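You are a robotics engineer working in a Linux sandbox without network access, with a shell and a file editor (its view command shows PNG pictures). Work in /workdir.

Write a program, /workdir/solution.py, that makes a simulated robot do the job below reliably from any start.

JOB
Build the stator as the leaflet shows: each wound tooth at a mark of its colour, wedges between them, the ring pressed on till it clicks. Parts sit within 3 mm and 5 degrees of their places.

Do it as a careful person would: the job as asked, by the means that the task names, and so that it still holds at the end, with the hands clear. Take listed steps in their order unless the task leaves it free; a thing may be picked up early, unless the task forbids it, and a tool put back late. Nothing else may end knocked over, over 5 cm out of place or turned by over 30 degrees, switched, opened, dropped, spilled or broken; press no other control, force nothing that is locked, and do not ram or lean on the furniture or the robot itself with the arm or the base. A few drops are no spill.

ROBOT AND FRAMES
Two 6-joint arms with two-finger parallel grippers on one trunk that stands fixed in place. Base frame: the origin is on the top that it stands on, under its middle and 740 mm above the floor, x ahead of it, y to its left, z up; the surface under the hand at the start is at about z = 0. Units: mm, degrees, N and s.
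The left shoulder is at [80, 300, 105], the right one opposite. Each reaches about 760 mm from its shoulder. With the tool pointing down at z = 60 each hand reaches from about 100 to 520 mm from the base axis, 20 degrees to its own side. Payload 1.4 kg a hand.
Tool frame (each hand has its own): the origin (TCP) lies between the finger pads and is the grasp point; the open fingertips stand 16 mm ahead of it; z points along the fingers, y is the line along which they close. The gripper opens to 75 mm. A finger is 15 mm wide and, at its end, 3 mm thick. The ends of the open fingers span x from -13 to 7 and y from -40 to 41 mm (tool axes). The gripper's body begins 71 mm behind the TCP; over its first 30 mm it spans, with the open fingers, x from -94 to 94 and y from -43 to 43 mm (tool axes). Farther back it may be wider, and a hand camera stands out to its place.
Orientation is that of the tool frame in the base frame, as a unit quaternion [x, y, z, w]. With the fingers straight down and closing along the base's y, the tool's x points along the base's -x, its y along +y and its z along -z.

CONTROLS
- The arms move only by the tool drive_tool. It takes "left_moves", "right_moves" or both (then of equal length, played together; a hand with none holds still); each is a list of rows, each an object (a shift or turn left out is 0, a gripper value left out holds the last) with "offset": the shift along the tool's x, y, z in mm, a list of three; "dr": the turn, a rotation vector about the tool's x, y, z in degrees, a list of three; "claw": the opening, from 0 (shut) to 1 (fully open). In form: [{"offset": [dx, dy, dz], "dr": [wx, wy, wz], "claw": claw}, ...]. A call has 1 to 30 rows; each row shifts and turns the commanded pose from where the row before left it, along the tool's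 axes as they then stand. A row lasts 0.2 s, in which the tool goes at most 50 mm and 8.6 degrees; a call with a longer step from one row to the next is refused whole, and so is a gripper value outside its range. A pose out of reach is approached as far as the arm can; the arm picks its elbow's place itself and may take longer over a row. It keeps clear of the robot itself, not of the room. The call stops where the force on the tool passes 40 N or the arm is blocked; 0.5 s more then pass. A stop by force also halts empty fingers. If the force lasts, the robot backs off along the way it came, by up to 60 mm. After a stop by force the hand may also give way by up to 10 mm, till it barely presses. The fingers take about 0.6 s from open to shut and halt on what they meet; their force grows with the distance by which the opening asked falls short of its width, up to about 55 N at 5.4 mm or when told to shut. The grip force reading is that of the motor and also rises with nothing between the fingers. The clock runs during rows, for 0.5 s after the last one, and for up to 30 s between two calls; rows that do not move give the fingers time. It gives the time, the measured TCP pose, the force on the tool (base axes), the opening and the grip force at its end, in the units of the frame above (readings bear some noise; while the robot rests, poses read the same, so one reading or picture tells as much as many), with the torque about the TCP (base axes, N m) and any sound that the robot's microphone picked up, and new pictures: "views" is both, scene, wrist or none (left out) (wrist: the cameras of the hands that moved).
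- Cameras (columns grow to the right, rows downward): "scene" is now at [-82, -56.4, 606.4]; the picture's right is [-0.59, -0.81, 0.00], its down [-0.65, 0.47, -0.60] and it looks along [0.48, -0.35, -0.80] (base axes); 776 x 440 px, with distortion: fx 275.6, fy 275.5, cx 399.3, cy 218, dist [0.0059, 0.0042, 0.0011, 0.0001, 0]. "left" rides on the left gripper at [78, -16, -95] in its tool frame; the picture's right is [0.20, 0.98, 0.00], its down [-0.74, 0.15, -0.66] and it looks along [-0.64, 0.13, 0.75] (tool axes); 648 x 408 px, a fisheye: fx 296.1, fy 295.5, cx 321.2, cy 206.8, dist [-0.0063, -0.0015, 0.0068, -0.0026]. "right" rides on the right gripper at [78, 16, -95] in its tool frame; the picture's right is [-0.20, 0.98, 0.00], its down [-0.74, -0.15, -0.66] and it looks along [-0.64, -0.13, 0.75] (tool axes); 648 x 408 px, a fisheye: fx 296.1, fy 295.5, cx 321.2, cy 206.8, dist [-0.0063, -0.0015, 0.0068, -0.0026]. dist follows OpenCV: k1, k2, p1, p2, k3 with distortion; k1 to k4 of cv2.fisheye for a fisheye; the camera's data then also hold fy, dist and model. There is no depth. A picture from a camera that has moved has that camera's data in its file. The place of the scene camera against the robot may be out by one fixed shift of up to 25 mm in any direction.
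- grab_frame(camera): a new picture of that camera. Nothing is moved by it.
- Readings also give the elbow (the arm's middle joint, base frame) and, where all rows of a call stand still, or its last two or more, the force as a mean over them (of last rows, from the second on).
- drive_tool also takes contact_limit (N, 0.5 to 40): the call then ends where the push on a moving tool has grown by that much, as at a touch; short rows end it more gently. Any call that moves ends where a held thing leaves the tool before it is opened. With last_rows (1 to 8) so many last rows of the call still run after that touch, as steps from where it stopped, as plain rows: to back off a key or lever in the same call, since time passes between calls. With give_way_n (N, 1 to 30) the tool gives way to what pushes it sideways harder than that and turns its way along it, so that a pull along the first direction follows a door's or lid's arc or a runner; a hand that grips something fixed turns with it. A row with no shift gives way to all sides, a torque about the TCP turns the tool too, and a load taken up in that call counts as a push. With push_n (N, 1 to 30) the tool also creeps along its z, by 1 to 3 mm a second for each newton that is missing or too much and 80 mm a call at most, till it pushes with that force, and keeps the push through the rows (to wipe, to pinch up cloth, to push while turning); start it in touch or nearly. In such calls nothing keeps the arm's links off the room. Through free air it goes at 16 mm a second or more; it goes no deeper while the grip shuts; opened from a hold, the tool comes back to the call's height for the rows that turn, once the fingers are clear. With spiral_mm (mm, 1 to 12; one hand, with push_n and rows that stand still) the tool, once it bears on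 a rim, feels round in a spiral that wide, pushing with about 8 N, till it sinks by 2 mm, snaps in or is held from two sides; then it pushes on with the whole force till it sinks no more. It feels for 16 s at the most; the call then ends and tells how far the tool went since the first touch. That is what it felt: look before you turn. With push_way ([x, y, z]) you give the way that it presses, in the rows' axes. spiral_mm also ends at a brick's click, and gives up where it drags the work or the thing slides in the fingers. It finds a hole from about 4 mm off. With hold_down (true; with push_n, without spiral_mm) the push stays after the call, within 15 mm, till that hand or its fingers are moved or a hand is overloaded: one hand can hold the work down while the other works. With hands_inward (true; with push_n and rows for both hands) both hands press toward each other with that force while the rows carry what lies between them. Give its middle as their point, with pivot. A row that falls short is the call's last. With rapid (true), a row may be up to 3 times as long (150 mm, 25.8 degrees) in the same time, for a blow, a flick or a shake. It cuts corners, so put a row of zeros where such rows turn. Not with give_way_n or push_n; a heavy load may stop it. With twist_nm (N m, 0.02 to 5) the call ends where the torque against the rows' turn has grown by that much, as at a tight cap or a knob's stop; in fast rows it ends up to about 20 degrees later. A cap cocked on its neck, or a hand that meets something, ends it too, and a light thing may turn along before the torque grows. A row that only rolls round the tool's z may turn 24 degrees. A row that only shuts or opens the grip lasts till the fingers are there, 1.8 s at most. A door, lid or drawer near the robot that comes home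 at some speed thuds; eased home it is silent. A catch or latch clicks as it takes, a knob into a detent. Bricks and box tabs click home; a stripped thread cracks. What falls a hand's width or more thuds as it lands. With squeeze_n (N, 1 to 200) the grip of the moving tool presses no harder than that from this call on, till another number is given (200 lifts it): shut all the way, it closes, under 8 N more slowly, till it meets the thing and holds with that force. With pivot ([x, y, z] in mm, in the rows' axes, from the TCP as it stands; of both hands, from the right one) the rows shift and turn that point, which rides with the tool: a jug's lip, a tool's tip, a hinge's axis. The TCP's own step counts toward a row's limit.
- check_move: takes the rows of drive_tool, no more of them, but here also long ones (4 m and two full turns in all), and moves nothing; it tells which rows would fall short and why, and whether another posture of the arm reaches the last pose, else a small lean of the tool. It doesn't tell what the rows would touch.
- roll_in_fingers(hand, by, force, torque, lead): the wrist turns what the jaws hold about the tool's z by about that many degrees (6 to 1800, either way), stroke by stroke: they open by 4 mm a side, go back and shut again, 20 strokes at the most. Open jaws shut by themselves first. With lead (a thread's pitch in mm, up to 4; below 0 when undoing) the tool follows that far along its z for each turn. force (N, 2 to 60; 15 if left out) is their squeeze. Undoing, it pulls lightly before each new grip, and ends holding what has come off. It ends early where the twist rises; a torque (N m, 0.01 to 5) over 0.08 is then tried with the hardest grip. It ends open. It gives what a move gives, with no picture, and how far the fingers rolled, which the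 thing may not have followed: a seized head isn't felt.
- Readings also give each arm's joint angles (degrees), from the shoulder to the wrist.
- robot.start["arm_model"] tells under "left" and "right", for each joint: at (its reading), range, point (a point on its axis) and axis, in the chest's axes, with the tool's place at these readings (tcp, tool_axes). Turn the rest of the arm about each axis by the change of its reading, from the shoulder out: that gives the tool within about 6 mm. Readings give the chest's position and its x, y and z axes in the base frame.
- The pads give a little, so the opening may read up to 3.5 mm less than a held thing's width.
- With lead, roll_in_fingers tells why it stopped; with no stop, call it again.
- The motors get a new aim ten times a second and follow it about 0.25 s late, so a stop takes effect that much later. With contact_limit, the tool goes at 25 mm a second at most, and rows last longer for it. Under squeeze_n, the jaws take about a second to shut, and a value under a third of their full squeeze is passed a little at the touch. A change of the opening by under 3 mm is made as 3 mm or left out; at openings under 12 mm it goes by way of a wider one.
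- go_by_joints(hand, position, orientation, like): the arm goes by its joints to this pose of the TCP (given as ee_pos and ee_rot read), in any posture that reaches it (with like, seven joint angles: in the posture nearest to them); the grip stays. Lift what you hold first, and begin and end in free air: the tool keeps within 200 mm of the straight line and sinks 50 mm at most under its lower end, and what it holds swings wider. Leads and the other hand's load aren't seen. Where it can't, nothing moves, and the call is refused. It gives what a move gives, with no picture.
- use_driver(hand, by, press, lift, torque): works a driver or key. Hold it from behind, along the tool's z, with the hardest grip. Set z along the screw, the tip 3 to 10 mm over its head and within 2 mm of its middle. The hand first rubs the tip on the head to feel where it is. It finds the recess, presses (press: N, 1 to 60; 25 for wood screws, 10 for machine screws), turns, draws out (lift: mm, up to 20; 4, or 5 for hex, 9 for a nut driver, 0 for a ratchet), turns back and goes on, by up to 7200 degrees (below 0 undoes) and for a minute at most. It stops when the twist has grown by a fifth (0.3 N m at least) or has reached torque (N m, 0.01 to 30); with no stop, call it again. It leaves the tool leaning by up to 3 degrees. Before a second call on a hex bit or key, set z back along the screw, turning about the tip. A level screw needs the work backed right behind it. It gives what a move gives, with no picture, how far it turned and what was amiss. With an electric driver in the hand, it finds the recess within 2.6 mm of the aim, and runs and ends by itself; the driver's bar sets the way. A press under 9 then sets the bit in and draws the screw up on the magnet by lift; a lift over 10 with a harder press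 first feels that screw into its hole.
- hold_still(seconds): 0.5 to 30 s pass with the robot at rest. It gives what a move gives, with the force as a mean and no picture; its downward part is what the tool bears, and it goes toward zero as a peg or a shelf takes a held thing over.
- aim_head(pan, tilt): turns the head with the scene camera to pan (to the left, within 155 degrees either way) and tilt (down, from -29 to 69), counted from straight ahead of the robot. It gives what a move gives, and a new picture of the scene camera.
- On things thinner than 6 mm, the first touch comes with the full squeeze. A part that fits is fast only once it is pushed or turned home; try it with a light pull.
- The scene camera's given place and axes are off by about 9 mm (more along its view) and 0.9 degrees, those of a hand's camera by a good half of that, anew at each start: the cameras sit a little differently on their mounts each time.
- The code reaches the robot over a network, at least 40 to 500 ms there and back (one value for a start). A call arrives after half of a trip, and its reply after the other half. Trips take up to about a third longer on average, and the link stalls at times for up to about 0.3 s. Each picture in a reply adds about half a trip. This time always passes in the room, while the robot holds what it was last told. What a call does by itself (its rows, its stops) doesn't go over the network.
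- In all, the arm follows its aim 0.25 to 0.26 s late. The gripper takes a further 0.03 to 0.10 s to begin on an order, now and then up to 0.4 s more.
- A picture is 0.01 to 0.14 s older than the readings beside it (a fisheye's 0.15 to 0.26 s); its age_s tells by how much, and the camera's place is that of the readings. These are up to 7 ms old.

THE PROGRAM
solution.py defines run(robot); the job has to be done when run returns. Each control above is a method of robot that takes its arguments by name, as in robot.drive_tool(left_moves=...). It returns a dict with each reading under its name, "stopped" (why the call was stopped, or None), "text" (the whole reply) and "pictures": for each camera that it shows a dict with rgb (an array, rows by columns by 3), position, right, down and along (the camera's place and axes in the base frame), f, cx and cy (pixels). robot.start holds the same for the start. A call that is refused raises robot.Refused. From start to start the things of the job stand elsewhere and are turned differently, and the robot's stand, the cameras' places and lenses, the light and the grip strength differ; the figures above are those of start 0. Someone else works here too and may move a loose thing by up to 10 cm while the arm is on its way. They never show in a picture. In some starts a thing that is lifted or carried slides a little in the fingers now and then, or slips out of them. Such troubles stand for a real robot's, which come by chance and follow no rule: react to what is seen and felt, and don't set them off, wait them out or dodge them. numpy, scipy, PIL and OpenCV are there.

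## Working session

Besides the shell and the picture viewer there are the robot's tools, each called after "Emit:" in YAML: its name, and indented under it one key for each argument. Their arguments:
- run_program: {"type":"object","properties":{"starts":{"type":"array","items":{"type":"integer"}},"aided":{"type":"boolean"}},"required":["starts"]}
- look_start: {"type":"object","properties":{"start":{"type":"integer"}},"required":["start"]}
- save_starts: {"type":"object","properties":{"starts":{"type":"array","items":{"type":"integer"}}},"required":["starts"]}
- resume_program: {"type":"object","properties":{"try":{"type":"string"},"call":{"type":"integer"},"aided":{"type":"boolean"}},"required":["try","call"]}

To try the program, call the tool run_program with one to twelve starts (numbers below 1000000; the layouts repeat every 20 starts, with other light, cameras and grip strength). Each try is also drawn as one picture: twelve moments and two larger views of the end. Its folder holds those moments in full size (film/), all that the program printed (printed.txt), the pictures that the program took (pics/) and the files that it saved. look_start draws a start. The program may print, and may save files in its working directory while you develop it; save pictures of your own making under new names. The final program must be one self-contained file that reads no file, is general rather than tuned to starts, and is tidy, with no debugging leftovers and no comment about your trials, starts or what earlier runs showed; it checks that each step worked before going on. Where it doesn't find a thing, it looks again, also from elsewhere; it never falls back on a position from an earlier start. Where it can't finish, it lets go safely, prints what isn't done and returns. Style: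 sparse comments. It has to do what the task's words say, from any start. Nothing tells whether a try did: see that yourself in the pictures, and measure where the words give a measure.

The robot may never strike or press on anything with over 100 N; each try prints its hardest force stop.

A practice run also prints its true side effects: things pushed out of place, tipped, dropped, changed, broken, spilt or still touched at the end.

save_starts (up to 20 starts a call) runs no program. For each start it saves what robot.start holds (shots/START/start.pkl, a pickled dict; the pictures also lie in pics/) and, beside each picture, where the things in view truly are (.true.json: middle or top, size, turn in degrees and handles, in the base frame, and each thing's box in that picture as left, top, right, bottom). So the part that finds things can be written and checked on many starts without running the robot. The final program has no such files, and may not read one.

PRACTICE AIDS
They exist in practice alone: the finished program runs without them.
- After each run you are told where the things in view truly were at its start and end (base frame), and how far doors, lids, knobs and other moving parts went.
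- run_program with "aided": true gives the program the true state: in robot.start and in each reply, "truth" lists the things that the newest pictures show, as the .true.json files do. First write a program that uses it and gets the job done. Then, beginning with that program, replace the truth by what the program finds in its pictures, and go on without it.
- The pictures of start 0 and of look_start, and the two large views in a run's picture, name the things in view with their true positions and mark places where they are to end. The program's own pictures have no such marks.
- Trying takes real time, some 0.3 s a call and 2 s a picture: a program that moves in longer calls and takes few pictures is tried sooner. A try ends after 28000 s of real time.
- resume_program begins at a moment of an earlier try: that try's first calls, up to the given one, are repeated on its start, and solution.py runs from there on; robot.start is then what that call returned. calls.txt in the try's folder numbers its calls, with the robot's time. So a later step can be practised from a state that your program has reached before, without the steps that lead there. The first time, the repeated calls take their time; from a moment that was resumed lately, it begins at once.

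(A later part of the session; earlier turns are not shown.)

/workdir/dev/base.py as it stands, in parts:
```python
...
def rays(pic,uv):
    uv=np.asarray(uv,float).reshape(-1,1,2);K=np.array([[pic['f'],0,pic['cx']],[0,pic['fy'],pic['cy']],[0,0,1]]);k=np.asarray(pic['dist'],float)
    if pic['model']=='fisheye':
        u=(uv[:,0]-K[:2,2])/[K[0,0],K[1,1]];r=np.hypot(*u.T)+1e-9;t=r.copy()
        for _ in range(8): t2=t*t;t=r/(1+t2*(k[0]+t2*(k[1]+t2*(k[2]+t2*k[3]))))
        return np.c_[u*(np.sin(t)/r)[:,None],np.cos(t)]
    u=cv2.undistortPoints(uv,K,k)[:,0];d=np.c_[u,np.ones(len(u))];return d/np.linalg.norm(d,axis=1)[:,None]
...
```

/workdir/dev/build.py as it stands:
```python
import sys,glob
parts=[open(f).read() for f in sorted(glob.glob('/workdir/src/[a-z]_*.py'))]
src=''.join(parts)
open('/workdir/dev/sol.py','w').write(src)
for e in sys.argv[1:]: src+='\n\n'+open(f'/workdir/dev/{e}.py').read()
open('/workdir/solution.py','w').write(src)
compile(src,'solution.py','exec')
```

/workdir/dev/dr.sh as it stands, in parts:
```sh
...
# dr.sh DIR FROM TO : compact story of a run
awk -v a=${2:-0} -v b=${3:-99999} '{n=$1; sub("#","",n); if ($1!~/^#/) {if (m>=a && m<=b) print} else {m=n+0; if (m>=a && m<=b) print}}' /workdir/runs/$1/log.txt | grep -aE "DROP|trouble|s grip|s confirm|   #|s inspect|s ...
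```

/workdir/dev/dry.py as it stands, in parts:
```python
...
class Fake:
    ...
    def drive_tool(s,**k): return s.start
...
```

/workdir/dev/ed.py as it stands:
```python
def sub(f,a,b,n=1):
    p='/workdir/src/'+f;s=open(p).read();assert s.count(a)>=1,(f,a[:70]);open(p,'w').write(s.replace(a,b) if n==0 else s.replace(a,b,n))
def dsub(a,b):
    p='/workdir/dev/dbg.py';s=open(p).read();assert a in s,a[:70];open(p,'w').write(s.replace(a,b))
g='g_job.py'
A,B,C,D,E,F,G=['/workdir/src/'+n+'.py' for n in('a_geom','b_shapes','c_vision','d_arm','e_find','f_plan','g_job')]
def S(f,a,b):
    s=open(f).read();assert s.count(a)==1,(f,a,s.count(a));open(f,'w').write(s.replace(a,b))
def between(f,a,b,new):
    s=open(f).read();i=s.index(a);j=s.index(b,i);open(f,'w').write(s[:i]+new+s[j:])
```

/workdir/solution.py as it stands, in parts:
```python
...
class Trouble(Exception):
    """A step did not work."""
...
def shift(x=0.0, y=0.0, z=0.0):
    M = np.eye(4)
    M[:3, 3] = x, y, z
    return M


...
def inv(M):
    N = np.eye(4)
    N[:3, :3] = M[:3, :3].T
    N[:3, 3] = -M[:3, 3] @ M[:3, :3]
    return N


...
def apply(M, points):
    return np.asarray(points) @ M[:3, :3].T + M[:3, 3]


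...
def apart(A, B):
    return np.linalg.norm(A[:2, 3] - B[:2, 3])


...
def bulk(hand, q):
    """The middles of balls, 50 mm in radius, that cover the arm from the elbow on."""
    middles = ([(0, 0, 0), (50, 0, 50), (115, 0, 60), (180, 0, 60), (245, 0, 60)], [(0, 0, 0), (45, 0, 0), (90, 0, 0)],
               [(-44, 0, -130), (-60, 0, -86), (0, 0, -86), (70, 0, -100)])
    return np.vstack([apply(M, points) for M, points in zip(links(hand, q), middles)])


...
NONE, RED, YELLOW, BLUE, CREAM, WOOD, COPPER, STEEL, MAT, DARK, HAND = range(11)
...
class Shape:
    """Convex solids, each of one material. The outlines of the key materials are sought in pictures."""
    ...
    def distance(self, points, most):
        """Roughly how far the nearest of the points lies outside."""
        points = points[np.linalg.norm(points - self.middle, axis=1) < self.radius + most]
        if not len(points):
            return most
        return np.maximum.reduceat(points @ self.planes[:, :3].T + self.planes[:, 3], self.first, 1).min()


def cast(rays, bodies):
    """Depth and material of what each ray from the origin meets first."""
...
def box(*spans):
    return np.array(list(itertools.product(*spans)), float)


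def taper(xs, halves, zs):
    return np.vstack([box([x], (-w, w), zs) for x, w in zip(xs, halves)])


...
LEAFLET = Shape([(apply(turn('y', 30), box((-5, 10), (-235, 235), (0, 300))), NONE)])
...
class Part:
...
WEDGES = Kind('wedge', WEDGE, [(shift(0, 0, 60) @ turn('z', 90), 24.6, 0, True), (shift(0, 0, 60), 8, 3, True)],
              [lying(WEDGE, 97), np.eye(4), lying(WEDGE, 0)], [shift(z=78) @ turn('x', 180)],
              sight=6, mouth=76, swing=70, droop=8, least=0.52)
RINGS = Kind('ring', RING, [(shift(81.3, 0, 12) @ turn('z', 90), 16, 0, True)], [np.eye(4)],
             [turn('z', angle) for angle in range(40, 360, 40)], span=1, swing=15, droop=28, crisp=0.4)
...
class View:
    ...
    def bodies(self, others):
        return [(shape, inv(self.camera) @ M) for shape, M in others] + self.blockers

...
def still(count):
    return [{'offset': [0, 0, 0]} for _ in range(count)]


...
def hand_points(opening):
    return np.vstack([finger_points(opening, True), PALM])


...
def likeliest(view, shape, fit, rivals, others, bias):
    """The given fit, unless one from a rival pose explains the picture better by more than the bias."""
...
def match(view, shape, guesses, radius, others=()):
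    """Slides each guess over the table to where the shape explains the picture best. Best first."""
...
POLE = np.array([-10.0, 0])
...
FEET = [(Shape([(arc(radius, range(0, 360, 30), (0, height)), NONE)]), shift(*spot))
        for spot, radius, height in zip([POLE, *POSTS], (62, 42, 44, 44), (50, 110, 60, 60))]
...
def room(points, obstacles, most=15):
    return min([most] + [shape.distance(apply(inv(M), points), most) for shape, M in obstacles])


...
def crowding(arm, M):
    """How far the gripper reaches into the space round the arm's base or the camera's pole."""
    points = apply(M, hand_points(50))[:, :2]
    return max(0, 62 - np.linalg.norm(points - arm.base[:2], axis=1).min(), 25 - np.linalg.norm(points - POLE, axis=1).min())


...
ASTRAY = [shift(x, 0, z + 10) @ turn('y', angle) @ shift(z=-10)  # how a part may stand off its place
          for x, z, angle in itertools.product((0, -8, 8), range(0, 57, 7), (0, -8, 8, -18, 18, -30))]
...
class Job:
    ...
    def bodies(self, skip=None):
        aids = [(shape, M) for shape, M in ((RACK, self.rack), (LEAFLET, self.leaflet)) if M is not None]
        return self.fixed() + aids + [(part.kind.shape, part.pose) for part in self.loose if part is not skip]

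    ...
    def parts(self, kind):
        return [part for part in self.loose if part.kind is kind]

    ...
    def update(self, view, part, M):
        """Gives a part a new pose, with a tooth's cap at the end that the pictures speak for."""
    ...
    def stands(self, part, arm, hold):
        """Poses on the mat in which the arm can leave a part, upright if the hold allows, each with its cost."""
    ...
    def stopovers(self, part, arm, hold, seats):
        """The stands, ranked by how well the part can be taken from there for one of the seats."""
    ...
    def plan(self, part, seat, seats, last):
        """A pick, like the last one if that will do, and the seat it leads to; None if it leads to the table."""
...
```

Emit:
run_program:
  starts: [325,326,328,332,335,337]
  aided: true

```text
start 325: the program ran to its end; ended at 1106 s after 707 calls; force stops 0; side effects: none; picture: runs/059_start325/film.png
truly, at the start (base frame, mm): red wound tooth middle [410.0, -19.0, 34.0], turned 72.0 degrees; yellow wound tooth middle [91.0, 18.0, 34.0], turned 36.0 degrees; blue wound tooth middle [360.0, 28.0, 34.0], turned 14.0 degrees; red wound tooth middle [125.0, -112.0, 34.0], turned 68.0 degrees; yellow wound tooth middle [179.0, 55.0, 34.0], turned 34.0 degrees; blue wound tooth middle [177.0, 134.0, 34.0], turned 46.0 degrees; red wound tooth middle [231.0, -108.0, 34.0], turned 64.0 degrees; yellow wound tooth middle [250.0, 31.0, 34.0], turned -136.0 degrees; blue wound tooth middle [303.0, -177.0, 34.0], turned 56.0 degrees; cream spacer wedge middle [364.0, -463.0, 45.0], turned -11.0 degrees; cream spacer wedge middle [415.0, -473.0, 45.0], turned -11.0 degrees; cream spacer wedge middle [466.0, -483.0, 45.0], turned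 -11.0 degrees; cream spacer wedge middle [372.0, -424.0, 45.0], turned -11.0 degrees; cream spacer wedge middle [423.0, -434.0, 45.0], turned -11.0 degrees; cream spacer wedge middle [474.0, -444.0, 45.0], turned -11.0 degrees; cream spacer wedge middle [380.0, -384.0, 45.0], turned -11.0 degrees
truly, at the end (base frame, mm): red wound tooth middle [419.0, -88.0, 42.0], turned 105.0 degrees; yellow wound tooth middle [489.0, -120.0, 42.0], turned 25.0 degrees; blue wound tooth middle [376.0, -150.0, 42.0], turned -175.0 degrees; red wound tooth middle [492.0, -161.0, 42.0], turned -15.0 degrees; yellow wound tooth middle [430.0, -204.0, 42.0], turned -95.0 degrees; blue wound tooth middle [468.0, -193.0, 42.0], turned -54.0 degrees; red wound tooth middle [394.0, -186.0, 42.0], turned -135.0 degrees; yellow wound tooth middle [387.0, -111.0, 42.0], turned 145.0 degrees; blue wound tooth middle [460.0, -92.0, 42.0], turned 67.0 degrees; cream spacer wedge middle [480.0, -178.0, 47.0], turned -34.0 degrees; cream spacer wedge middle [402.0, -97.0, 47.0], turned 125.0 degrees; cream spacer wedge middle [449.0, -201.0, 47.0], turned -75.0 degrees; cream spacer wedge middle [384.0, -169.0, 47.0], turned -155.0 degrees; cream spacer wedge middle [492.0, -141.0, 47.0], turned 5.0 degrees; cream spacer wedge middle [476.0, -105.0, 47.0], turned 46.0 degrees; cream spacer wedge middle [410.0, -198.0, 47.0], turned -115.0 degrees

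start 326: the program ran to its end; ended at 4162 s after 2160 calls; force stops 1, the hardest at 47 N; side effects: none; picture: runs/059_start326/film.png
truly, at the start (base frame, mm): red wound tooth middle [460.0, 77.0, 34.0], turned 168.0 degrees; yellow wound tooth middle [248.0, 325.0, 34.0], turned -16.0 degrees; blue wound tooth middle [432.0, 192.0, 34.0], turned -5.0 degrees; red wound tooth middle [232.0, 241.0, 34.0], turned -46.0 degrees; yellow wound tooth middle [349.0, 305.0, 34.0], turned 17.0 degrees; blue wound tooth middle [437.0, 267.0, 34.0], turned -26.0 degrees; red wound tooth middle [251.0, 84.0, 34.0], turned -28.0 degrees; yellow wound tooth middle [306.0, 240.0, 34.0], turned -153.0 degrees; blue wound tooth middle [393.0, 98.0, 34.0], turned -35.0 degrees; cream spacer wedge middle [151.0, -180.0, 45.0], turned -78.0 degrees; cream spacer wedge middle [162.0, -231.0, 45.0], turned -78.0 degrees; cream spacer wedge middle [173.0, -282.0, 45.0], turned -78.0 degrees; cream spacer wedge middle [191.0, -172.0, 45.0], turned -78.0 degrees; cream spacer wedge middle [201.0, -223.0, 45.0], turned -78.0 degrees; cream spacer wedge middle [212.0, -274.0, 45.0], turned -78.0 degrees; cream spacer wedge middle [230.0, -164.0, 45.0], turned -78.0 degrees
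truly, at the end (base frame, mm): red wound tooth middle [384.0, -9.0, 42.0], turned 60.0 degrees; yellow wound tooth middle [310.0, -97.0, 42.0], turned -140.0 degrees; blue wound tooth middle [345.0, -118.0, 42.0], turned -100.0 degrees; red wound tooth middle [296.0, -60.0, 42.0], turned -180.0 degrees; yellow wound tooth middle [345.0, -3.0, 42.0], turned 100.0 degrees; blue wound tooth middle [410.0, -40.0, 42.0], turned 19.0 degrees; red wound tooth middle [384.0, -111.0, 42.0], turned -60.0 degrees; yellow wound tooth middle [411.0, -80.0, 42.0], turned -20.0 degrees; blue wound tooth middle [310.0, -23.0, 42.0], turned 137.0 degrees; cream spacer wedge middle [300.0, -41.0, 47.0], turned 160.0 degrees; cream spacer wedge middle [399.0, -97.0, 47.0], turned -40.0 degrees; cream spacer wedge middle [257.0, -169.0, 4.0], turned 0.0 degrees; cream spacer wedge middle [365.0, -3.0, 47.0], turned 80.0 degrees; cream spacer wedge middle [302.0, -79.0, 47.0], turned -160.0 degrees; cream spacer wedge middle [327.0, -12.0, 47.0], turned 119.0 degrees; cream spacer wedge middle [326.0, -110.0, 47.0], turned -120.0 degrees
Not done: 1 x wedge to set, 1 x ring to set, the ring to press home; the wedge is out of reach.

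start 328: the program ran to its end; ended at 984 s after 776 calls; force stops 0; side effects: none; picture: runs/059_start328/film.png
truly, at the start (base frame, mm): red wound tooth middle [305.0, 256.0, 34.0], turned -23.0 degrees; blue wound tooth middle [419.0, 291.0, 34.0], turned 5.0 degrees; red wound tooth middle [266.0, 443.0, 34.0], turned 23.0 degrees; yellow wound tooth middle [348.0, 475.0, 34.0], turned -10.0 degrees; blue wound tooth middle [412.0, 407.0, 34.0], turned 24.0 degrees; red wound tooth middle [177.0, 216.0, 34.0], turned 38.0 degrees; yellow wound tooth middle [268.0, 368.0, 34.0], turned 8.0 degrees; blue wound tooth middle [329.0, 347.0, 34.0], turned -11.0 degrees; cream spacer wedge middle [103.0, 36.0, 45.0], turned -83.0 degrees; cream spacer wedge middle [109.0, -16.0, 45.0], turned -83.0 degrees; cream spacer wedge middle [115.0, -68.0, 45.0], turned -83.0 degrees; cream spacer wedge middle [142.0, 40.0, 45.0], turned -83.0 degrees; cream spacer wedge middle [148.0, -11.0, 45.0], turned -83.0 degrees; cream spacer wedge middle [154.0, -63.0, 45.0], turned -83.0 degrees; cream spacer wedge middle [182.0, 45.0, 45.0], turned -83.0 degrees; cream spacer wedge middle [188.0, -7.0, 45.0], turned -83.0 degrees
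truly, at the end (base frame, mm): red wound tooth middle [296.0, 140.0, 42.0], turned -180.0 degrees; yellow wound tooth middle [345.0, 198.0, 42.0], turned 101.0 degrees; blue wound tooth middle [310.0, 177.0, 42.0], turned 140.0 degrees; red wound tooth middle [385.0, 90.0, 42.0], turned -63.0 degrees; yellow wound tooth middle [309.0, 103.0, 42.0], turned -139.0 degrees; blue wound tooth middle [410.0, 160.0, 42.0], turned 21.0 degrees; red wound tooth middle [384.0, 191.0, 42.0], turned 61.0 degrees; yellow wound tooth middle [411.0, 120.0, 42.0], turned -20.0 degrees; blue wound tooth middle [344.0, 82.0, 42.0], turned -96.0 degrees; cream spacer wedge middle [365.0, 197.0, 47.0], turned 81.0 degrees; cream spacer wedge middle [364.0, 84.0, 47.0], turned -78.0 degrees; cream spacer wedge middle [326.0, 190.0, 47.0], turned 120.0 degrees; cream spacer wedge middle [398.0, 176.0, 47.0], turned 41.0 degrees; cream spacer wedge middle [301.0, 121.0, 47.0], turned -160.0 degrees; cream spacer wedge middle [414.0, 140.0, 47.0], turned 0.0 degrees; cream spacer wedge middle [302.0, 159.0, 47.0], turned 160.0 degrees

start 332: the program ran to its end; ended at 1227 s after 786 calls; force stops 1, the hardest at 40 N; side effects: none; picture: runs/059_start332/film.png
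truly, at the start (base frame, mm): red wound tooth middle [405.0, 362.0, 34.0], turned 13.0 degrees; yellow wound tooth middle [131.0, 481.0, 34.0], turned 6.0 degrees; blue wound tooth middle [393.0, 495.0, 34.0], turned 7.0 degrees; red wound tooth middle [197.0, 477.0, 34.0], turned 13.0 degrees; yellow wound tooth middle [206.0, 569.0, 34.0], turned -13.0 degrees; blue wound tooth middle [392.0, 568.0, 34.0], turned 2.0 degrees; red wound tooth middle [212.0, 406.0, 34.0], turned 31.0 degrees; yellow wound tooth middle [320.0, 532.0, 34.0], turned -20.0 degrees; blue wound tooth middle [280.0, 442.0, 34.0], turned -35.0 degrees; cream spacer wedge middle [88.0, 87.0, 45.0], turned -72.0 degrees; cream spacer wedge middle [104.0, 38.0, 45.0], turned -72.0 degrees; cream spacer wedge middle [120.0, -12.0, 45.0], turned -72.0 degrees; cream spacer wedge middle [126.0, 99.0, 45.0], turned -72.0 degrees; cream spacer wedge middle [142.0, 50.0, 45.0], turned -72.0 degrees; cream spacer wedge middle [158.0, 0.0, 45.0], turned -72.0 degrees; cream spacer wedge middle [164.0, 112.0, 45.0], turned -72.0 degrees
truly, at the end (base frame, mm): red wound tooth middle [385.0, 291.0, 42.0], turned 60.0 degrees; yellow wound tooth middle [410.0, 220.0, 42.0], turned -20.0 degrees; blue wound tooth middle [410.0, 260.0, 42.0], turned 20.0 degrees; red wound tooth middle [296.0, 240.0, 42.0], turned -179.0 degrees; yellow wound tooth middle [310.0, 202.0, 42.0], turned -140.0 degrees; blue wound tooth middle [344.0, 182.0, 42.0], turned -99.0 degrees; red wound tooth middle [384.0, 189.0, 42.0], turned -59.0 degrees; yellow wound tooth middle [345.0, 298.0, 42.0], turned 102.0 degrees; blue wound tooth middle [311.0, 279.0, 42.0], turned 143.0 degrees; cream spacer wedge middle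 [327.0, 290.0, 47.0], turned 122.0 degrees; cream spacer wedge middle [301.0, 221.0, 47.0], turned -159.0 degrees; cream spacer wedge middle [365.0, 296.0, 47.0], turned 81.0 degrees; cream spacer wedge middle [399.0, 277.0, 47.0], turned 40.0 degrees; cream spacer wedge middle [326.0, 190.0, 47.0], turned -119.0 degrees; cream spacer wedge middle [400.0, 203.0, 47.0], turned -40.0 degrees; cream spacer wedge middle [300.0, 260.0, 47.0], turned 160.0 degrees

start 335: the program ran to its end; ended at 2258 s after 1514 calls; force stops 1, the hardest at 40 N; side effects: none; picture: runs/059_start335/film.png
truly, at the start (base frame, mm): red wound tooth middle [415.0, 327.0, 34.0], turned 1.0 degrees; yellow wound tooth middle [335.0, 545.0, 34.0], turned -161.0 degrees; blue wound tooth middle [407.0, 383.0, 34.0], turned -7.0 degrees; red wound tooth middle [274.0, 420.0, 34.0], turned 17.0 degrees; yellow wound tooth middle [350.0, 482.0, 34.0], turned -11.0 degrees; blue wound tooth middle [414.0, 464.0, 34.0], turned 3.0 degrees; red wound tooth middle [266.0, 350.0, 34.0], turned 44.0 degrees; yellow wound tooth middle [336.0, 410.0, 34.0], turned 3.0 degrees; blue wound tooth middle [253.0, 220.0, 34.0], turned -20.0 degrees; cream spacer wedge middle [192.0, -61.0, 45.0], turned -109.0 degrees; cream spacer wedge middle [175.0, -110.0, 45.0], turned -109.0 degrees; cream spacer wedge middle [158.0, -160.0, 45.0], turned -109.0 degrees; cream spacer wedge middle [230.0, -74.0, 45.0], turned -109.0 degrees; cream spacer wedge middle [213.0, -123.0, 45.0], turned -109.0 degrees; cream spacer wedge middle [196.0, -173.0, 45.0], turned -109.0 degrees; cream spacer wedge middle [268.0, -87.0, 45.0], turned -109.0 degrees
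truly, at the end (base frame, mm): red wound tooth middle [384.0, 89.0, 42.0], turned -60.0 degrees; yellow wound tooth middle [410.0, 119.0, 42.0], turned -20.0 degrees; blue wound tooth middle [345.0, 83.0, 42.0], turned -101.0 degrees; red wound tooth middle [297.0, 140.0, 42.0], turned 180.0 degrees; yellow wound tooth middle [311.0, 103.0, 42.0], turned -141.0 degrees; blue wound tooth middle [410.0, 160.0, 42.0], turned 20.0 degrees; red wound tooth middle [384.0, 191.0, 42.0], turned 60.0 degrees; yellow wound tooth middle [345.0, 198.0, 42.0], turned 100.0 degrees; blue wound tooth middle [310.0, 177.0, 42.0], turned 140.0 degrees; cream spacer wedge middle [326.0, 189.0, 47.0], turned 120.0 degrees; cream spacer wedge middle [365.0, 82.0, 47.0], turned -80.0 degrees; cream spacer wedge middle [302.0, 159.0, 47.0], turned 160.0 degrees; cream spacer wedge middle [302.0, 121.0, 47.0], turned -160.0 degrees; cream spacer wedge middle [399.0, 103.0, 47.0], turned -40.0 degrees; cream spacer wedge middle [327.0, 91.0, 47.0], turned -121.0 degrees; cream spacer wedge middle [399.0, 177.0, 47.0], turned 40.0 degrees

start 337: the program ran to its end; ended at 1540 s after 1031 calls; force stops 0; side effects: none; picture: runs/059_start337/film.png
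truly, at the start (base frame, mm): red wound tooth middle [431.0, 224.0, 34.0], turned 3.0 degrees; blue wound tooth middle [431.0, 299.0, 34.0], turned 80.0 degrees; red wound tooth middle [193.0, 282.0, 34.0], turned -33.0 degrees; yellow wound tooth middle [260.0, 360.0, 34.0], turned -3.0 degrees; blue wound tooth middle [429.0, 408.0, 34.0], turned 7.0 degrees; red wound tooth middle [214.0, 152.0, 34.0], turned -75.0 degrees; yellow wound tooth middle [267.0, 285.0, 34.0], turned -24.0 degrees; blue wound tooth middle [342.0, 192.0, 34.0], turned -27.0 degrees; cream spacer wedge middle [94.0, -71.0, 45.0], turned -64.0 degrees; cream spacer wedge middle [117.0, -118.0, 45.0], turned -64.0 degrees; cream spacer wedge middle [140.0, -164.0, 45.0], turned -64.0 degrees; cream spacer wedge middle [129.0, -53.0, 45.0], turned -64.0 degrees; cream spacer wedge middle [153.0, -100.0, 45.0], turned -64.0 degrees; cream spacer wedge middle [176.0, -146.0, 45.0], turned -64.0 degrees; cream spacer wedge middle [165.0, -35.0, 45.0], turned -64.0 degrees; cream spacer wedge middle [188.0, -82.0, 45.0], turned -64.0 degrees
truly, at the end (base frame, mm): red wound tooth middle [384.0, 91.0, 42.0], turned 59.0 degrees; yellow wound tooth middle [410.0, 19.0, 42.0], turned -18.0 degrees; blue wound tooth middle [410.0, 61.0, 42.0], turned 16.0 degrees; red wound tooth middle [384.0, -11.0, 42.0], turned -60.0 degrees; yellow wound tooth middle [310.0, 2.0, 42.0], turned -141.0 degrees; blue wound tooth middle [345.0, -18.0, 42.0], turned -101.0 degrees; red wound tooth middle [296.0, 41.0, 42.0], turned -179.0 degrees; yellow wound tooth middle [344.0, 98.0, 42.0], turned 100.0 degrees; blue wound tooth middle [310.0, 78.0, 42.0], turned 140.0 degrees; cream spacer wedge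 middle [326.0, 90.0, 47.0], turned 120.0 degrees; cream spacer wedge middle [326.0, -11.0, 47.0], turned -121.0 degrees; cream spacer wedge middle [400.0, 2.0, 47.0], turned -39.0 degrees; cream spacer wedge middle [300.0, 61.0, 47.0], turned 160.0 degrees; cream spacer wedge middle [364.0, 96.0, 47.0], turned 80.0 degrees; cream spacer wedge middle [302.0, 21.0, 47.0], turned -160.0 degrees; cream spacer wedge middle [365.0, -15.0, 47.0], turned -80.0 degrees
```

```bash
cd /workdir; for d in runs/059_start*; do echo "== ${d: -3}"; grep -aE "DROP|trouble|s end filled|Error|File|pushed|passed its" $d/log.txt | sed -E 's/^(#[0-9]+ s[0-9]+) [0-9]+s/\1/; s/stopped in row.*limit at/STOP/; s/\(the readings.*//' | cut -c1-200 | head -24; done
```

```text
== 325
#107 s17 trouble the yellow tooth has slipped out @[254.5 26.2 137.6]
DROP 2 share 0.12 at [354.9 -437.1 175.7]
#296 s52 trouble dropped @[354.9 -437.1 175.7]
DROP 5 share 0.12 at [455.4 -386.4 174.1]
#388 s66 trouble dropped @[455.4 -386.4 174.1]
DROP 8 share 0.35 at [443.1 -350.1 174.3]
#450 s76 trouble dropped @[443.1 -350.1 174.3]
#593 s99 trouble a finger has landed on the wedge @[514.9 -402.2 27.8]
#707 s133 end filled [3, 3, 3, 9, 1] clicked True t 1106  tooth min [-0.8 -0.6 0.0 0.1 0.0] max [0.7 0.8 0.0 2.1 0.0] wedge min [-1.6 -1.1 0.0 0.1 0.0] max [1.2 0.3 0.0 1.1 180.0]
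== 326
   #153 the left tool went since the first touch: [0.0, -1.1, 0.5] | STOP 47 N 
#317 s57 trouble the blue tooth lies wrongly in the fingers @[407.2 -34.2 104.0]
DROP 2 share 0.12 at [226.6 -139.6 167.7]
#429 s75 trouble dropped @[226.6 -139.6 167.7]
DROP 5 share 0.00 at [265.5 -256.6 175.4]
#486 s85 trouble dropped @[265.5 -256.6 175.4]
DROP 8 share 0.00 at [269.1 -265.4 167.7]
#623 s101 trouble dropped @[269.1 -265.4 167.7]
#672 s108 trouble no way to bring a wedge to its place @
#673 s109 trouble no way to bring a wedge to its place @
#678 s112 trouble the wedge is not where it was @[264.4 35.3 113.0]
#692 s117 trouble the wedge was not gripped @[326.2 -250.2 23.9]
#715 s125 trouble the wedge lies wrongly in the fingers @[412.5 -70.9 166.9]
#752 s131 trouble no way to bring a wedge to its place @[397.0 -18.4 119.2]
#766 s136 trouble a finger has landed on something @[267.3 -196.4 37.8]
#788 s142 trouble the wedge is out of reach @[286.8 -213.1 111.0]
#849 s168 trouble no way to bring a wedge to its place @[245.7 514.3 287.2]
#915 s194 trouble no way to bring a wedge to its place @[248.5 513.6 290.0]
#981 s220 trouble no way to bring a wedge to its place @[247.5 512.5 291.7]
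#1047 s246 trouble no way to bring a wedge to its place @[246.0 513.2 290.6]
#1168 s280 trouble no way to bring a wedge to its place @[355.9 3.9 119.4]
#1234 s306 trouble no way to bring a wedge to its place @[251.1 510.9 288.5]
#1300 s332 trouble no way to bring a wedge to its place @[247.5 513.3 292.5]
#1366 s358 trouble the wedge is out of reach @[248.9 514.2 290.3]
== 328
DROP 2 share 0.00 at [152.0 45.5 178.4]
#293 s46 trouble dropped @[152.0 45.5 178.4]
DROP 5 share 0.00 at [114.9 -9.1 177.3]
#402 s59 trouble dropped @[114.9 -9.1 177.3]
DROP 8 share 0.12 at [213.6 17.5 177.3]
#484 s70 trouble dropped @[213.6 17.5 177.3]
#541 s81 trouble no way to bring a wedge to its place @[256.5 -128.4 104.3]
#776 s132 end filled [3, 3, 3, 9, 1] clicked True t 984  tooth min [-0.7 -1.1 0.0 -3.0 0.0] max [0.8 1.0 0.0 4.0 0.0] wedge min [-1.3 -0.8 0.0 -0.0 0.0] max [1.7 0.3 0.0 2.0 0.0]
== 332
DROP 2 share 0.35 at [217.6 146.7 175.5]
#341 s52 trouble dropped @[217.6 146.7 175.5]
DROP 5 share 0.00 at [199.0 21.0 177.5]
#444 s66 trouble dropped @[199.0 21.0 177.5]
#473 s72 trouble a finger has landed on the wedge @[196.9 74.0 102.9]
DROP 8 share 0.12 at [190.0 34.8 169.0]
#512 s78 trouble dropped @[190.0 34.8 169.0]
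   #552 STOP 40 N 
#554 s88 trouble the wedge was not gripped @[256.4 53.4 26.2]
#786 s134 end filled [3, 3, 3, 9, 1] clicked True t 1227  tooth min [-0.3 -1.1 0.0 0.4 0.0] max [0.3 0.6 0.0 3.4 0.0] wedge min [-0.6 -0.3 0.0 0.4 0.0] max [1.1 0.9 0.0 2.4 180.0]
== 335
#179 s32 trouble the blue tooth has slipped out @[406.7 473.8 147.0]
DROP 2 share 0.35 at [245.1 14.8 169.3]
#294 s54 trouble dropped @[245.1 14.8 169.3]
DROP 5 share 0.12 at [270.3 -48.5 166.5]
#356 s64 trouble dropped @[270.3 -48.5 166.5]
DROP 8 share 0.00 at [244.8 -128.3 173.8]
#449 s76 trouble dropped @[244.8 -128.3 173.8]
#519 s89 trouble the wedge cannot be made out @[145.4 13.8 106.1]
   #531 STOP 40 N 
#533 s94 trouble the wedge was not gripped @[273.6 16.7 24.9]
#586 s101 trouble a finger has landed on the wedge @[190.5 26.4 27.3]
#593 s104 trouble the wedge is not where it was @[264.3 -92.2 99.8]
#651 s111 trouble the wedge was not gripped @[197.1 13.7 26.7]
#749 s121 trouble the wedge cannot be made out @[176.4 47.5 107.8]
#911 s140 trouble the wedge is out of reach @[393.9 183.9 119.6]
#977 s168 trouble the wedge is not where it was @[274.6 -101.8 104.0]
#1043 s196 trouble the wedge is not where it was @[271.0 -99.2 102.8]
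#1103 s222 trouble the wedge is out of reach @[257.7 -508.4 294.2]
#1166 s250 trouble the wedge is not where it was @[224.0 -118.4 102.6]
#1230 s278 trouble the wedge is not where it was @[246.1 -182.2 105.4]
#1287 s304 trouble the wedge is out of reach @[259.1 -507.7 293.6]
#1361 s334 trouble the wedge lies wrongly in the fingers @[434.9 151.0 153.3]
#1514 s367 end filled [3, 3, 3, 9, 1] clicked True t 2258  tooth min [-1.2 -0.9 0.0 -0.9 0.0] max [0.1 0.7 0.0 0.1 0.0] wedge min [-1.0 -0.3 0.0 -0.9 0.0] max [1.4 0.8 0.0 0.1 180.0]
== 337
DROP 2 share 0.35 at [225.3 -8.1 175.7]
#273 s44 trouble dropped @[225.3 -8.1 175.7]
DROP 5 share 0.00 at [198.5 -116.3 177.3]
#349 s55 trouble dropped @[198.5 -116.3 177.3]
DROP 8 share 0.12 at [200.0 -59.2 177.9]
#454 s68 trouble dropped @[200.0 -59.2 177.9]
#494 s75 trouble the wedge is not where it was @[127.5 -529.9 104.8]
#515 s82 trouble the wedge lies wrongly in the fingers @[346.7 -17.2 166.9]
#571 s91 trouble the wedge is not where it was @[135.3 488.6 108.0]
#577 s94 trouble the wedge is not where it was @[126.7 488.8 105.1]
#584 s97 trouble the wedge is not where it was @[196.4 2.2 104.3]
#594 s101 trouble the wedge is not where it was @[129.4 482.9 108.5]
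#606 s106 trouble the wedge is not where it was @[129.4 480.5 104.7]
#614 s109 trouble the wedge is not where it was @[197.4 3.8 101.3]
#650 s116 trouble no way to bring a wedge to its place @[318.2 -191.7 101.2]
#657 s119 trouble the wedge is not where it was @[120.2 -524.3 104.6]
#666 s122 trouble the wedge is not where it was @[127.2 -497.6 112.2]
#734 s134 trouble the wedge is not where it was @[379.1 -295.8 108.4]
#748 s141 trouble no way to bring a wedge to its place @[146.6 -102.8 160.1]
#764 s149 trouble no way to bring a wedge to its place @[149.6 -103.0 161.3]
#967 s206 trouble the ring has slipped out @[389.1 -205.7 117.6]
#1031 s223 end filled [3, 3, 3, 9, 1] clicked True t 1540  tooth min [-0.1 -0.9 0.0 -4.0 0.0] max [0.3 0.7 0.0 2.0 0.0] wedge min [-1.4 -0.9 0.0 -1.0 0.0] max [1.7 0.6 0.0 1.0 0.0]
```

```bash
cd /workdir; ls runs/059_start325 | grep -vE "^(s[0-9]|v[0-9]|state)"; ls runs/059_start325/film | head -20; tail -3 runs/059_start325/calls.txt | cut -c1-200; python dev/final.py 125; sed -n 1385p solution.py; du -sh runs; df -h /workdir | tail -1
```

```text
calls.txt
film
film.png
log.txt
pics
printed.txt
solution.py
00_0s.png
01_38s.png
02_94s.png
03_140s.png
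04_204s.png
05_302s.png
06_427s.png
07_655s.png
08_741s.png
09_866s.png
10_1049s.png
11_1106s.png
705 1101.5 s drive_tool
706 1105.9 s drive_tool
707 1106.2 s grab_frame
undefined set()
unused defs set() imports set() names set()
unused attrs set()
long [(233, 127), (647, 128), (805, 129), (899, 126), (993, 126), (1131, 127), (1385, 132), (1689, 126)] lines 2013
            found = [other for other in self.parts(part.kind) if other.pocket is None and np.linalg.norm(other.middle - spot) < 140]
17G	runs
/dev/vda        252G   18G   64G  22% /
```

```bash
cd /workdir/dev; cat > p4.py <<'E'
from ed import *
between(E,"        near = M is not None and","    return parts",'''        if M is None:
            break
        part, near = Part(kind, M), np.linalg.norm((M - view.camera)[:3, 3]) < 330
        if (kind is RINGS or worth > max(kind.least, 0.28 if near else 0.17)) and not any(map(part.overlaps, parts)):
            parts.append(part)
''')
between(G,"            found = [other for other in self.parts(part.kind) if other.pocket is None and","        self.update(view, part, M)",'''            others = [other for other in self.parts(part.kind) if other.pocket is None]
            found = min(others, key=lambda other: np.linalg.norm(other.middle - spot), default=None)
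            if found is None or np.linalg.norm(found.middle - spot) > 140:
                raise Trouble(f'the {part.kind.name} is not where it was')
            M = found.pose
''')
E
python p4.py; python final.py 124; for n in $(awk 'length>124{print NR}' ../solution.py); do sed -n ${n}p ../solution.py; done
```

```text
undefined set()
unused defs set() imports set() names set()
unused attrs set()
long [(233, 127), (647, 128), (805, 129), (899, 126), (993, 126), (1090, 125), (1107, 125), (1131, 127), (1509, 125), (1680, 125), (1690, 126)] lines 2014
WEDGE = Shape([(np.vstack([taper((-12.3, 12.3), (2.2, 5.1), (4.1, 73.9)), taper((-10.4, 10.5), (1.5, 3.9), (0, 78))]), CREAM)],
        return 60 if self.leaflet is None else LEAFLET.distance(apply(inv(self.leaflet), bulk(self.hand, q + self.offsets)), 60)
    reply = arms[0].robot.drive_tool(**{arm.hand + '_moves': (plan[0] + still(count))[:count] for arm, plan in zip(arms, plans)})
    labels = [cast(rays.reshape(-1, 3), [(kind.shape, to_camera @ M @ twin)] + view.bodies(others))[1] for twin in kind.twins]
            worth = match(view, kind.shape, [fit.pose], 0, others)[0][0] * (0.6 + 0.5 * fit.score - afloat - inverted - plain)
    return max(0, 62 - np.linalg.norm(points - arm.base[:2], axis=1).min(), 25 - np.linalg.norm(points - POLE, axis=1).min())
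    near = [(shape, M) for shape, M in obstacles + FEET if apart(M, part.pose) < shape.radius + part.kind.shape.radius + 170]
                    if gap > 5 and np.linalg.norm(tool[:2, 3] - arm.base[:2]) > 160 and not crowding(arm, tool @ shift(z=-30)):
                if cost > relay and any(each[0] + relay < cost for each in self.stopovers(part, pick.arm, pick.hold, seats)):
        """The housing's pose as the arm sees it, the pose of the seat's part against its place, and whether that is sure."""
        fit = likeliest(view, shape, seated, [home @ error for error in ASTRAY], others, 1.4 if seat.kind is WEDGES else 1.15)
```

```bash
cd /workdir/dev; cat > p5.py <<'E'
from ed import *
S(B,'''WEDGE = Shape([(np.vstack([taper((-12.3, 12.3), (2.2, 5.1), (4.1, 73.9)), taper((-10.4, 10.5), (1.5, 3.9), (0, 78))]), CREAM)],
              (CREAM,))''','''WEDGE = Shape([(np.vstack([taper((-12.3, 12.3), (2.2, 5.1), (4.1, 73.9)),
                           taper((-10.4, 10.5), (1.5, 3.9), (0, 78))]), CREAM)], (CREAM,))''')
S(D,'''        return 60 if self.leaflet is None else LEAFLET.distance(apply(inv(self.leaflet), bulk(self.hand, q + self.offsets)), 60)
''','''        return room(bulk(self.hand, q + self.offsets), [] if self.leaflet is None else [(LEAFLET, self.leaflet)], 60)
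''')
s='''def room(points, obstacles, most=15):
    return min([most] + [shape.distance(apply(inv(M), points), most) for shape, M in obstacles])


'''
S(F,s,'');S(B,"def box(*spans):",s+"def box(*spans):")
S(D,'''    reply = arms[0].robot.drive_tool(**{arm.hand + '_moves': (plan[0] + still(count))[:count] for arm, plan in zip(arms, plans)})
''','''    moves = {arm.hand + '_moves': (plan[0] + still(count))[:count] for arm, plan in zip(arms, plans)}
    reply = arms[0].robot.drive_tool(**moves)
''')
S(E,'''    labels = [cast(rays.reshape(-1, 3), [(kind.shape, to_camera @ M @ twin)] + view.bodies(others))[1] for twin in kind.twins]
''','''    labels = [cast(rays.reshape(-1, 3), view.bodies([(kind.shape, M @ twin), *others]))[1] for twin in kind.twins]
''')
S(E,'''            worth = match(view, kind.shape, [fit.pose], 0, others)[0][0] * (0.6 + 0.5 * fit.score - afloat - inverted - plain)
''','''            share = match(view, kind.shape, [fit.pose], 0, others)[0][0]
            worth = share * (0.6 + 0.5 * fit.score - afloat - inverted - plain)
''')
S(F,'''    points = apply(M, hand_points(50))[:, :2]
    return max(0, 62 - np.linalg.norm(points - arm.base[:2], axis=1).min(), 25 - np.linalg.norm(points - POLE, axis=1).min())
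''','''    base, pole = distance_matrix([arm.base[:2], POLE], apply(M, hand_points(50))[:, :2]).min(1)
    return max(0, 62 - base, 25 - pole)
''')
S(F,'''    near = [(shape, M) for shape, M in obstacles + FEET if apart(M, part.pose) < shape.radius + part.kind.shape.radius + 170]
''','''    reach = part.kind.shape.radius + 170
    near = [(shape, M) for shape, M in obstacles + FEET if apart(M, part.pose) < shape.radius + reach]
''')
S(F,'''                    if gap > 5 and np.linalg.norm(tool[:2, 3] - arm.base[:2]) > 160 and not crowding(arm, tool @ shift(z=-30)):
''','''                    roomy = np.linalg.norm(tool[:2, 3] - arm.base[:2]) > 160 and not crowding(arm, tool @ shift(z=-30))
                    if gap > 5 and roomy:
''')
S(G,'''                if cost > relay and any(each[0] + relay < cost for each in self.stopovers(part, pick.arm, pick.hold, seats)):
''','''                stands = self.stopovers(part, pick.arm, pick.hold, seats) if cost > relay else []
                if stands and stands[0][0] + relay < cost:
''')
S(G,'''"""The housing's pose as the arm sees it, the pose of the seat's part against its place, and whether that is sure."""''','''"""The housing's pose as the arm sees it, the pose of a part against its seat, and whether that is sure."""''')
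S(G,'''        fit = likeliest(view, shape, seated, [home @ error for error in ASTRAY], others, 1.4 if seat.kind is WEDGES else 1.15)
''','''        fit = likeliest(view, shape, seated, [home @ error for error in ASTRAY], others, bias)
''')
S(G,'''        spread = (4, 1.5, 0.3, 0.3, 0.3, 3) if seat.kind is WEDGES else (1.5, 1.5, 5, 1.5, 1.5, 3)
''','''        spread, bias = ((4, 1.5, 0.3, 0.3, 0.3, 3), 1.4) if seat.kind is WEDGES else ((1.5, 1.5, 5, 1.5, 1.5, 3), 1.15)
''')
E
python p5.py; python build.py dbg; python final.py 122; cp -r ../src /tmp/src_060; cp ../solution.py /tmp/solution_060.py
```

```text
undefined set()
unused defs set() imports set() names set()
unused attrs set()
long [(498, 124), (1924, 124)] lines 2019
```

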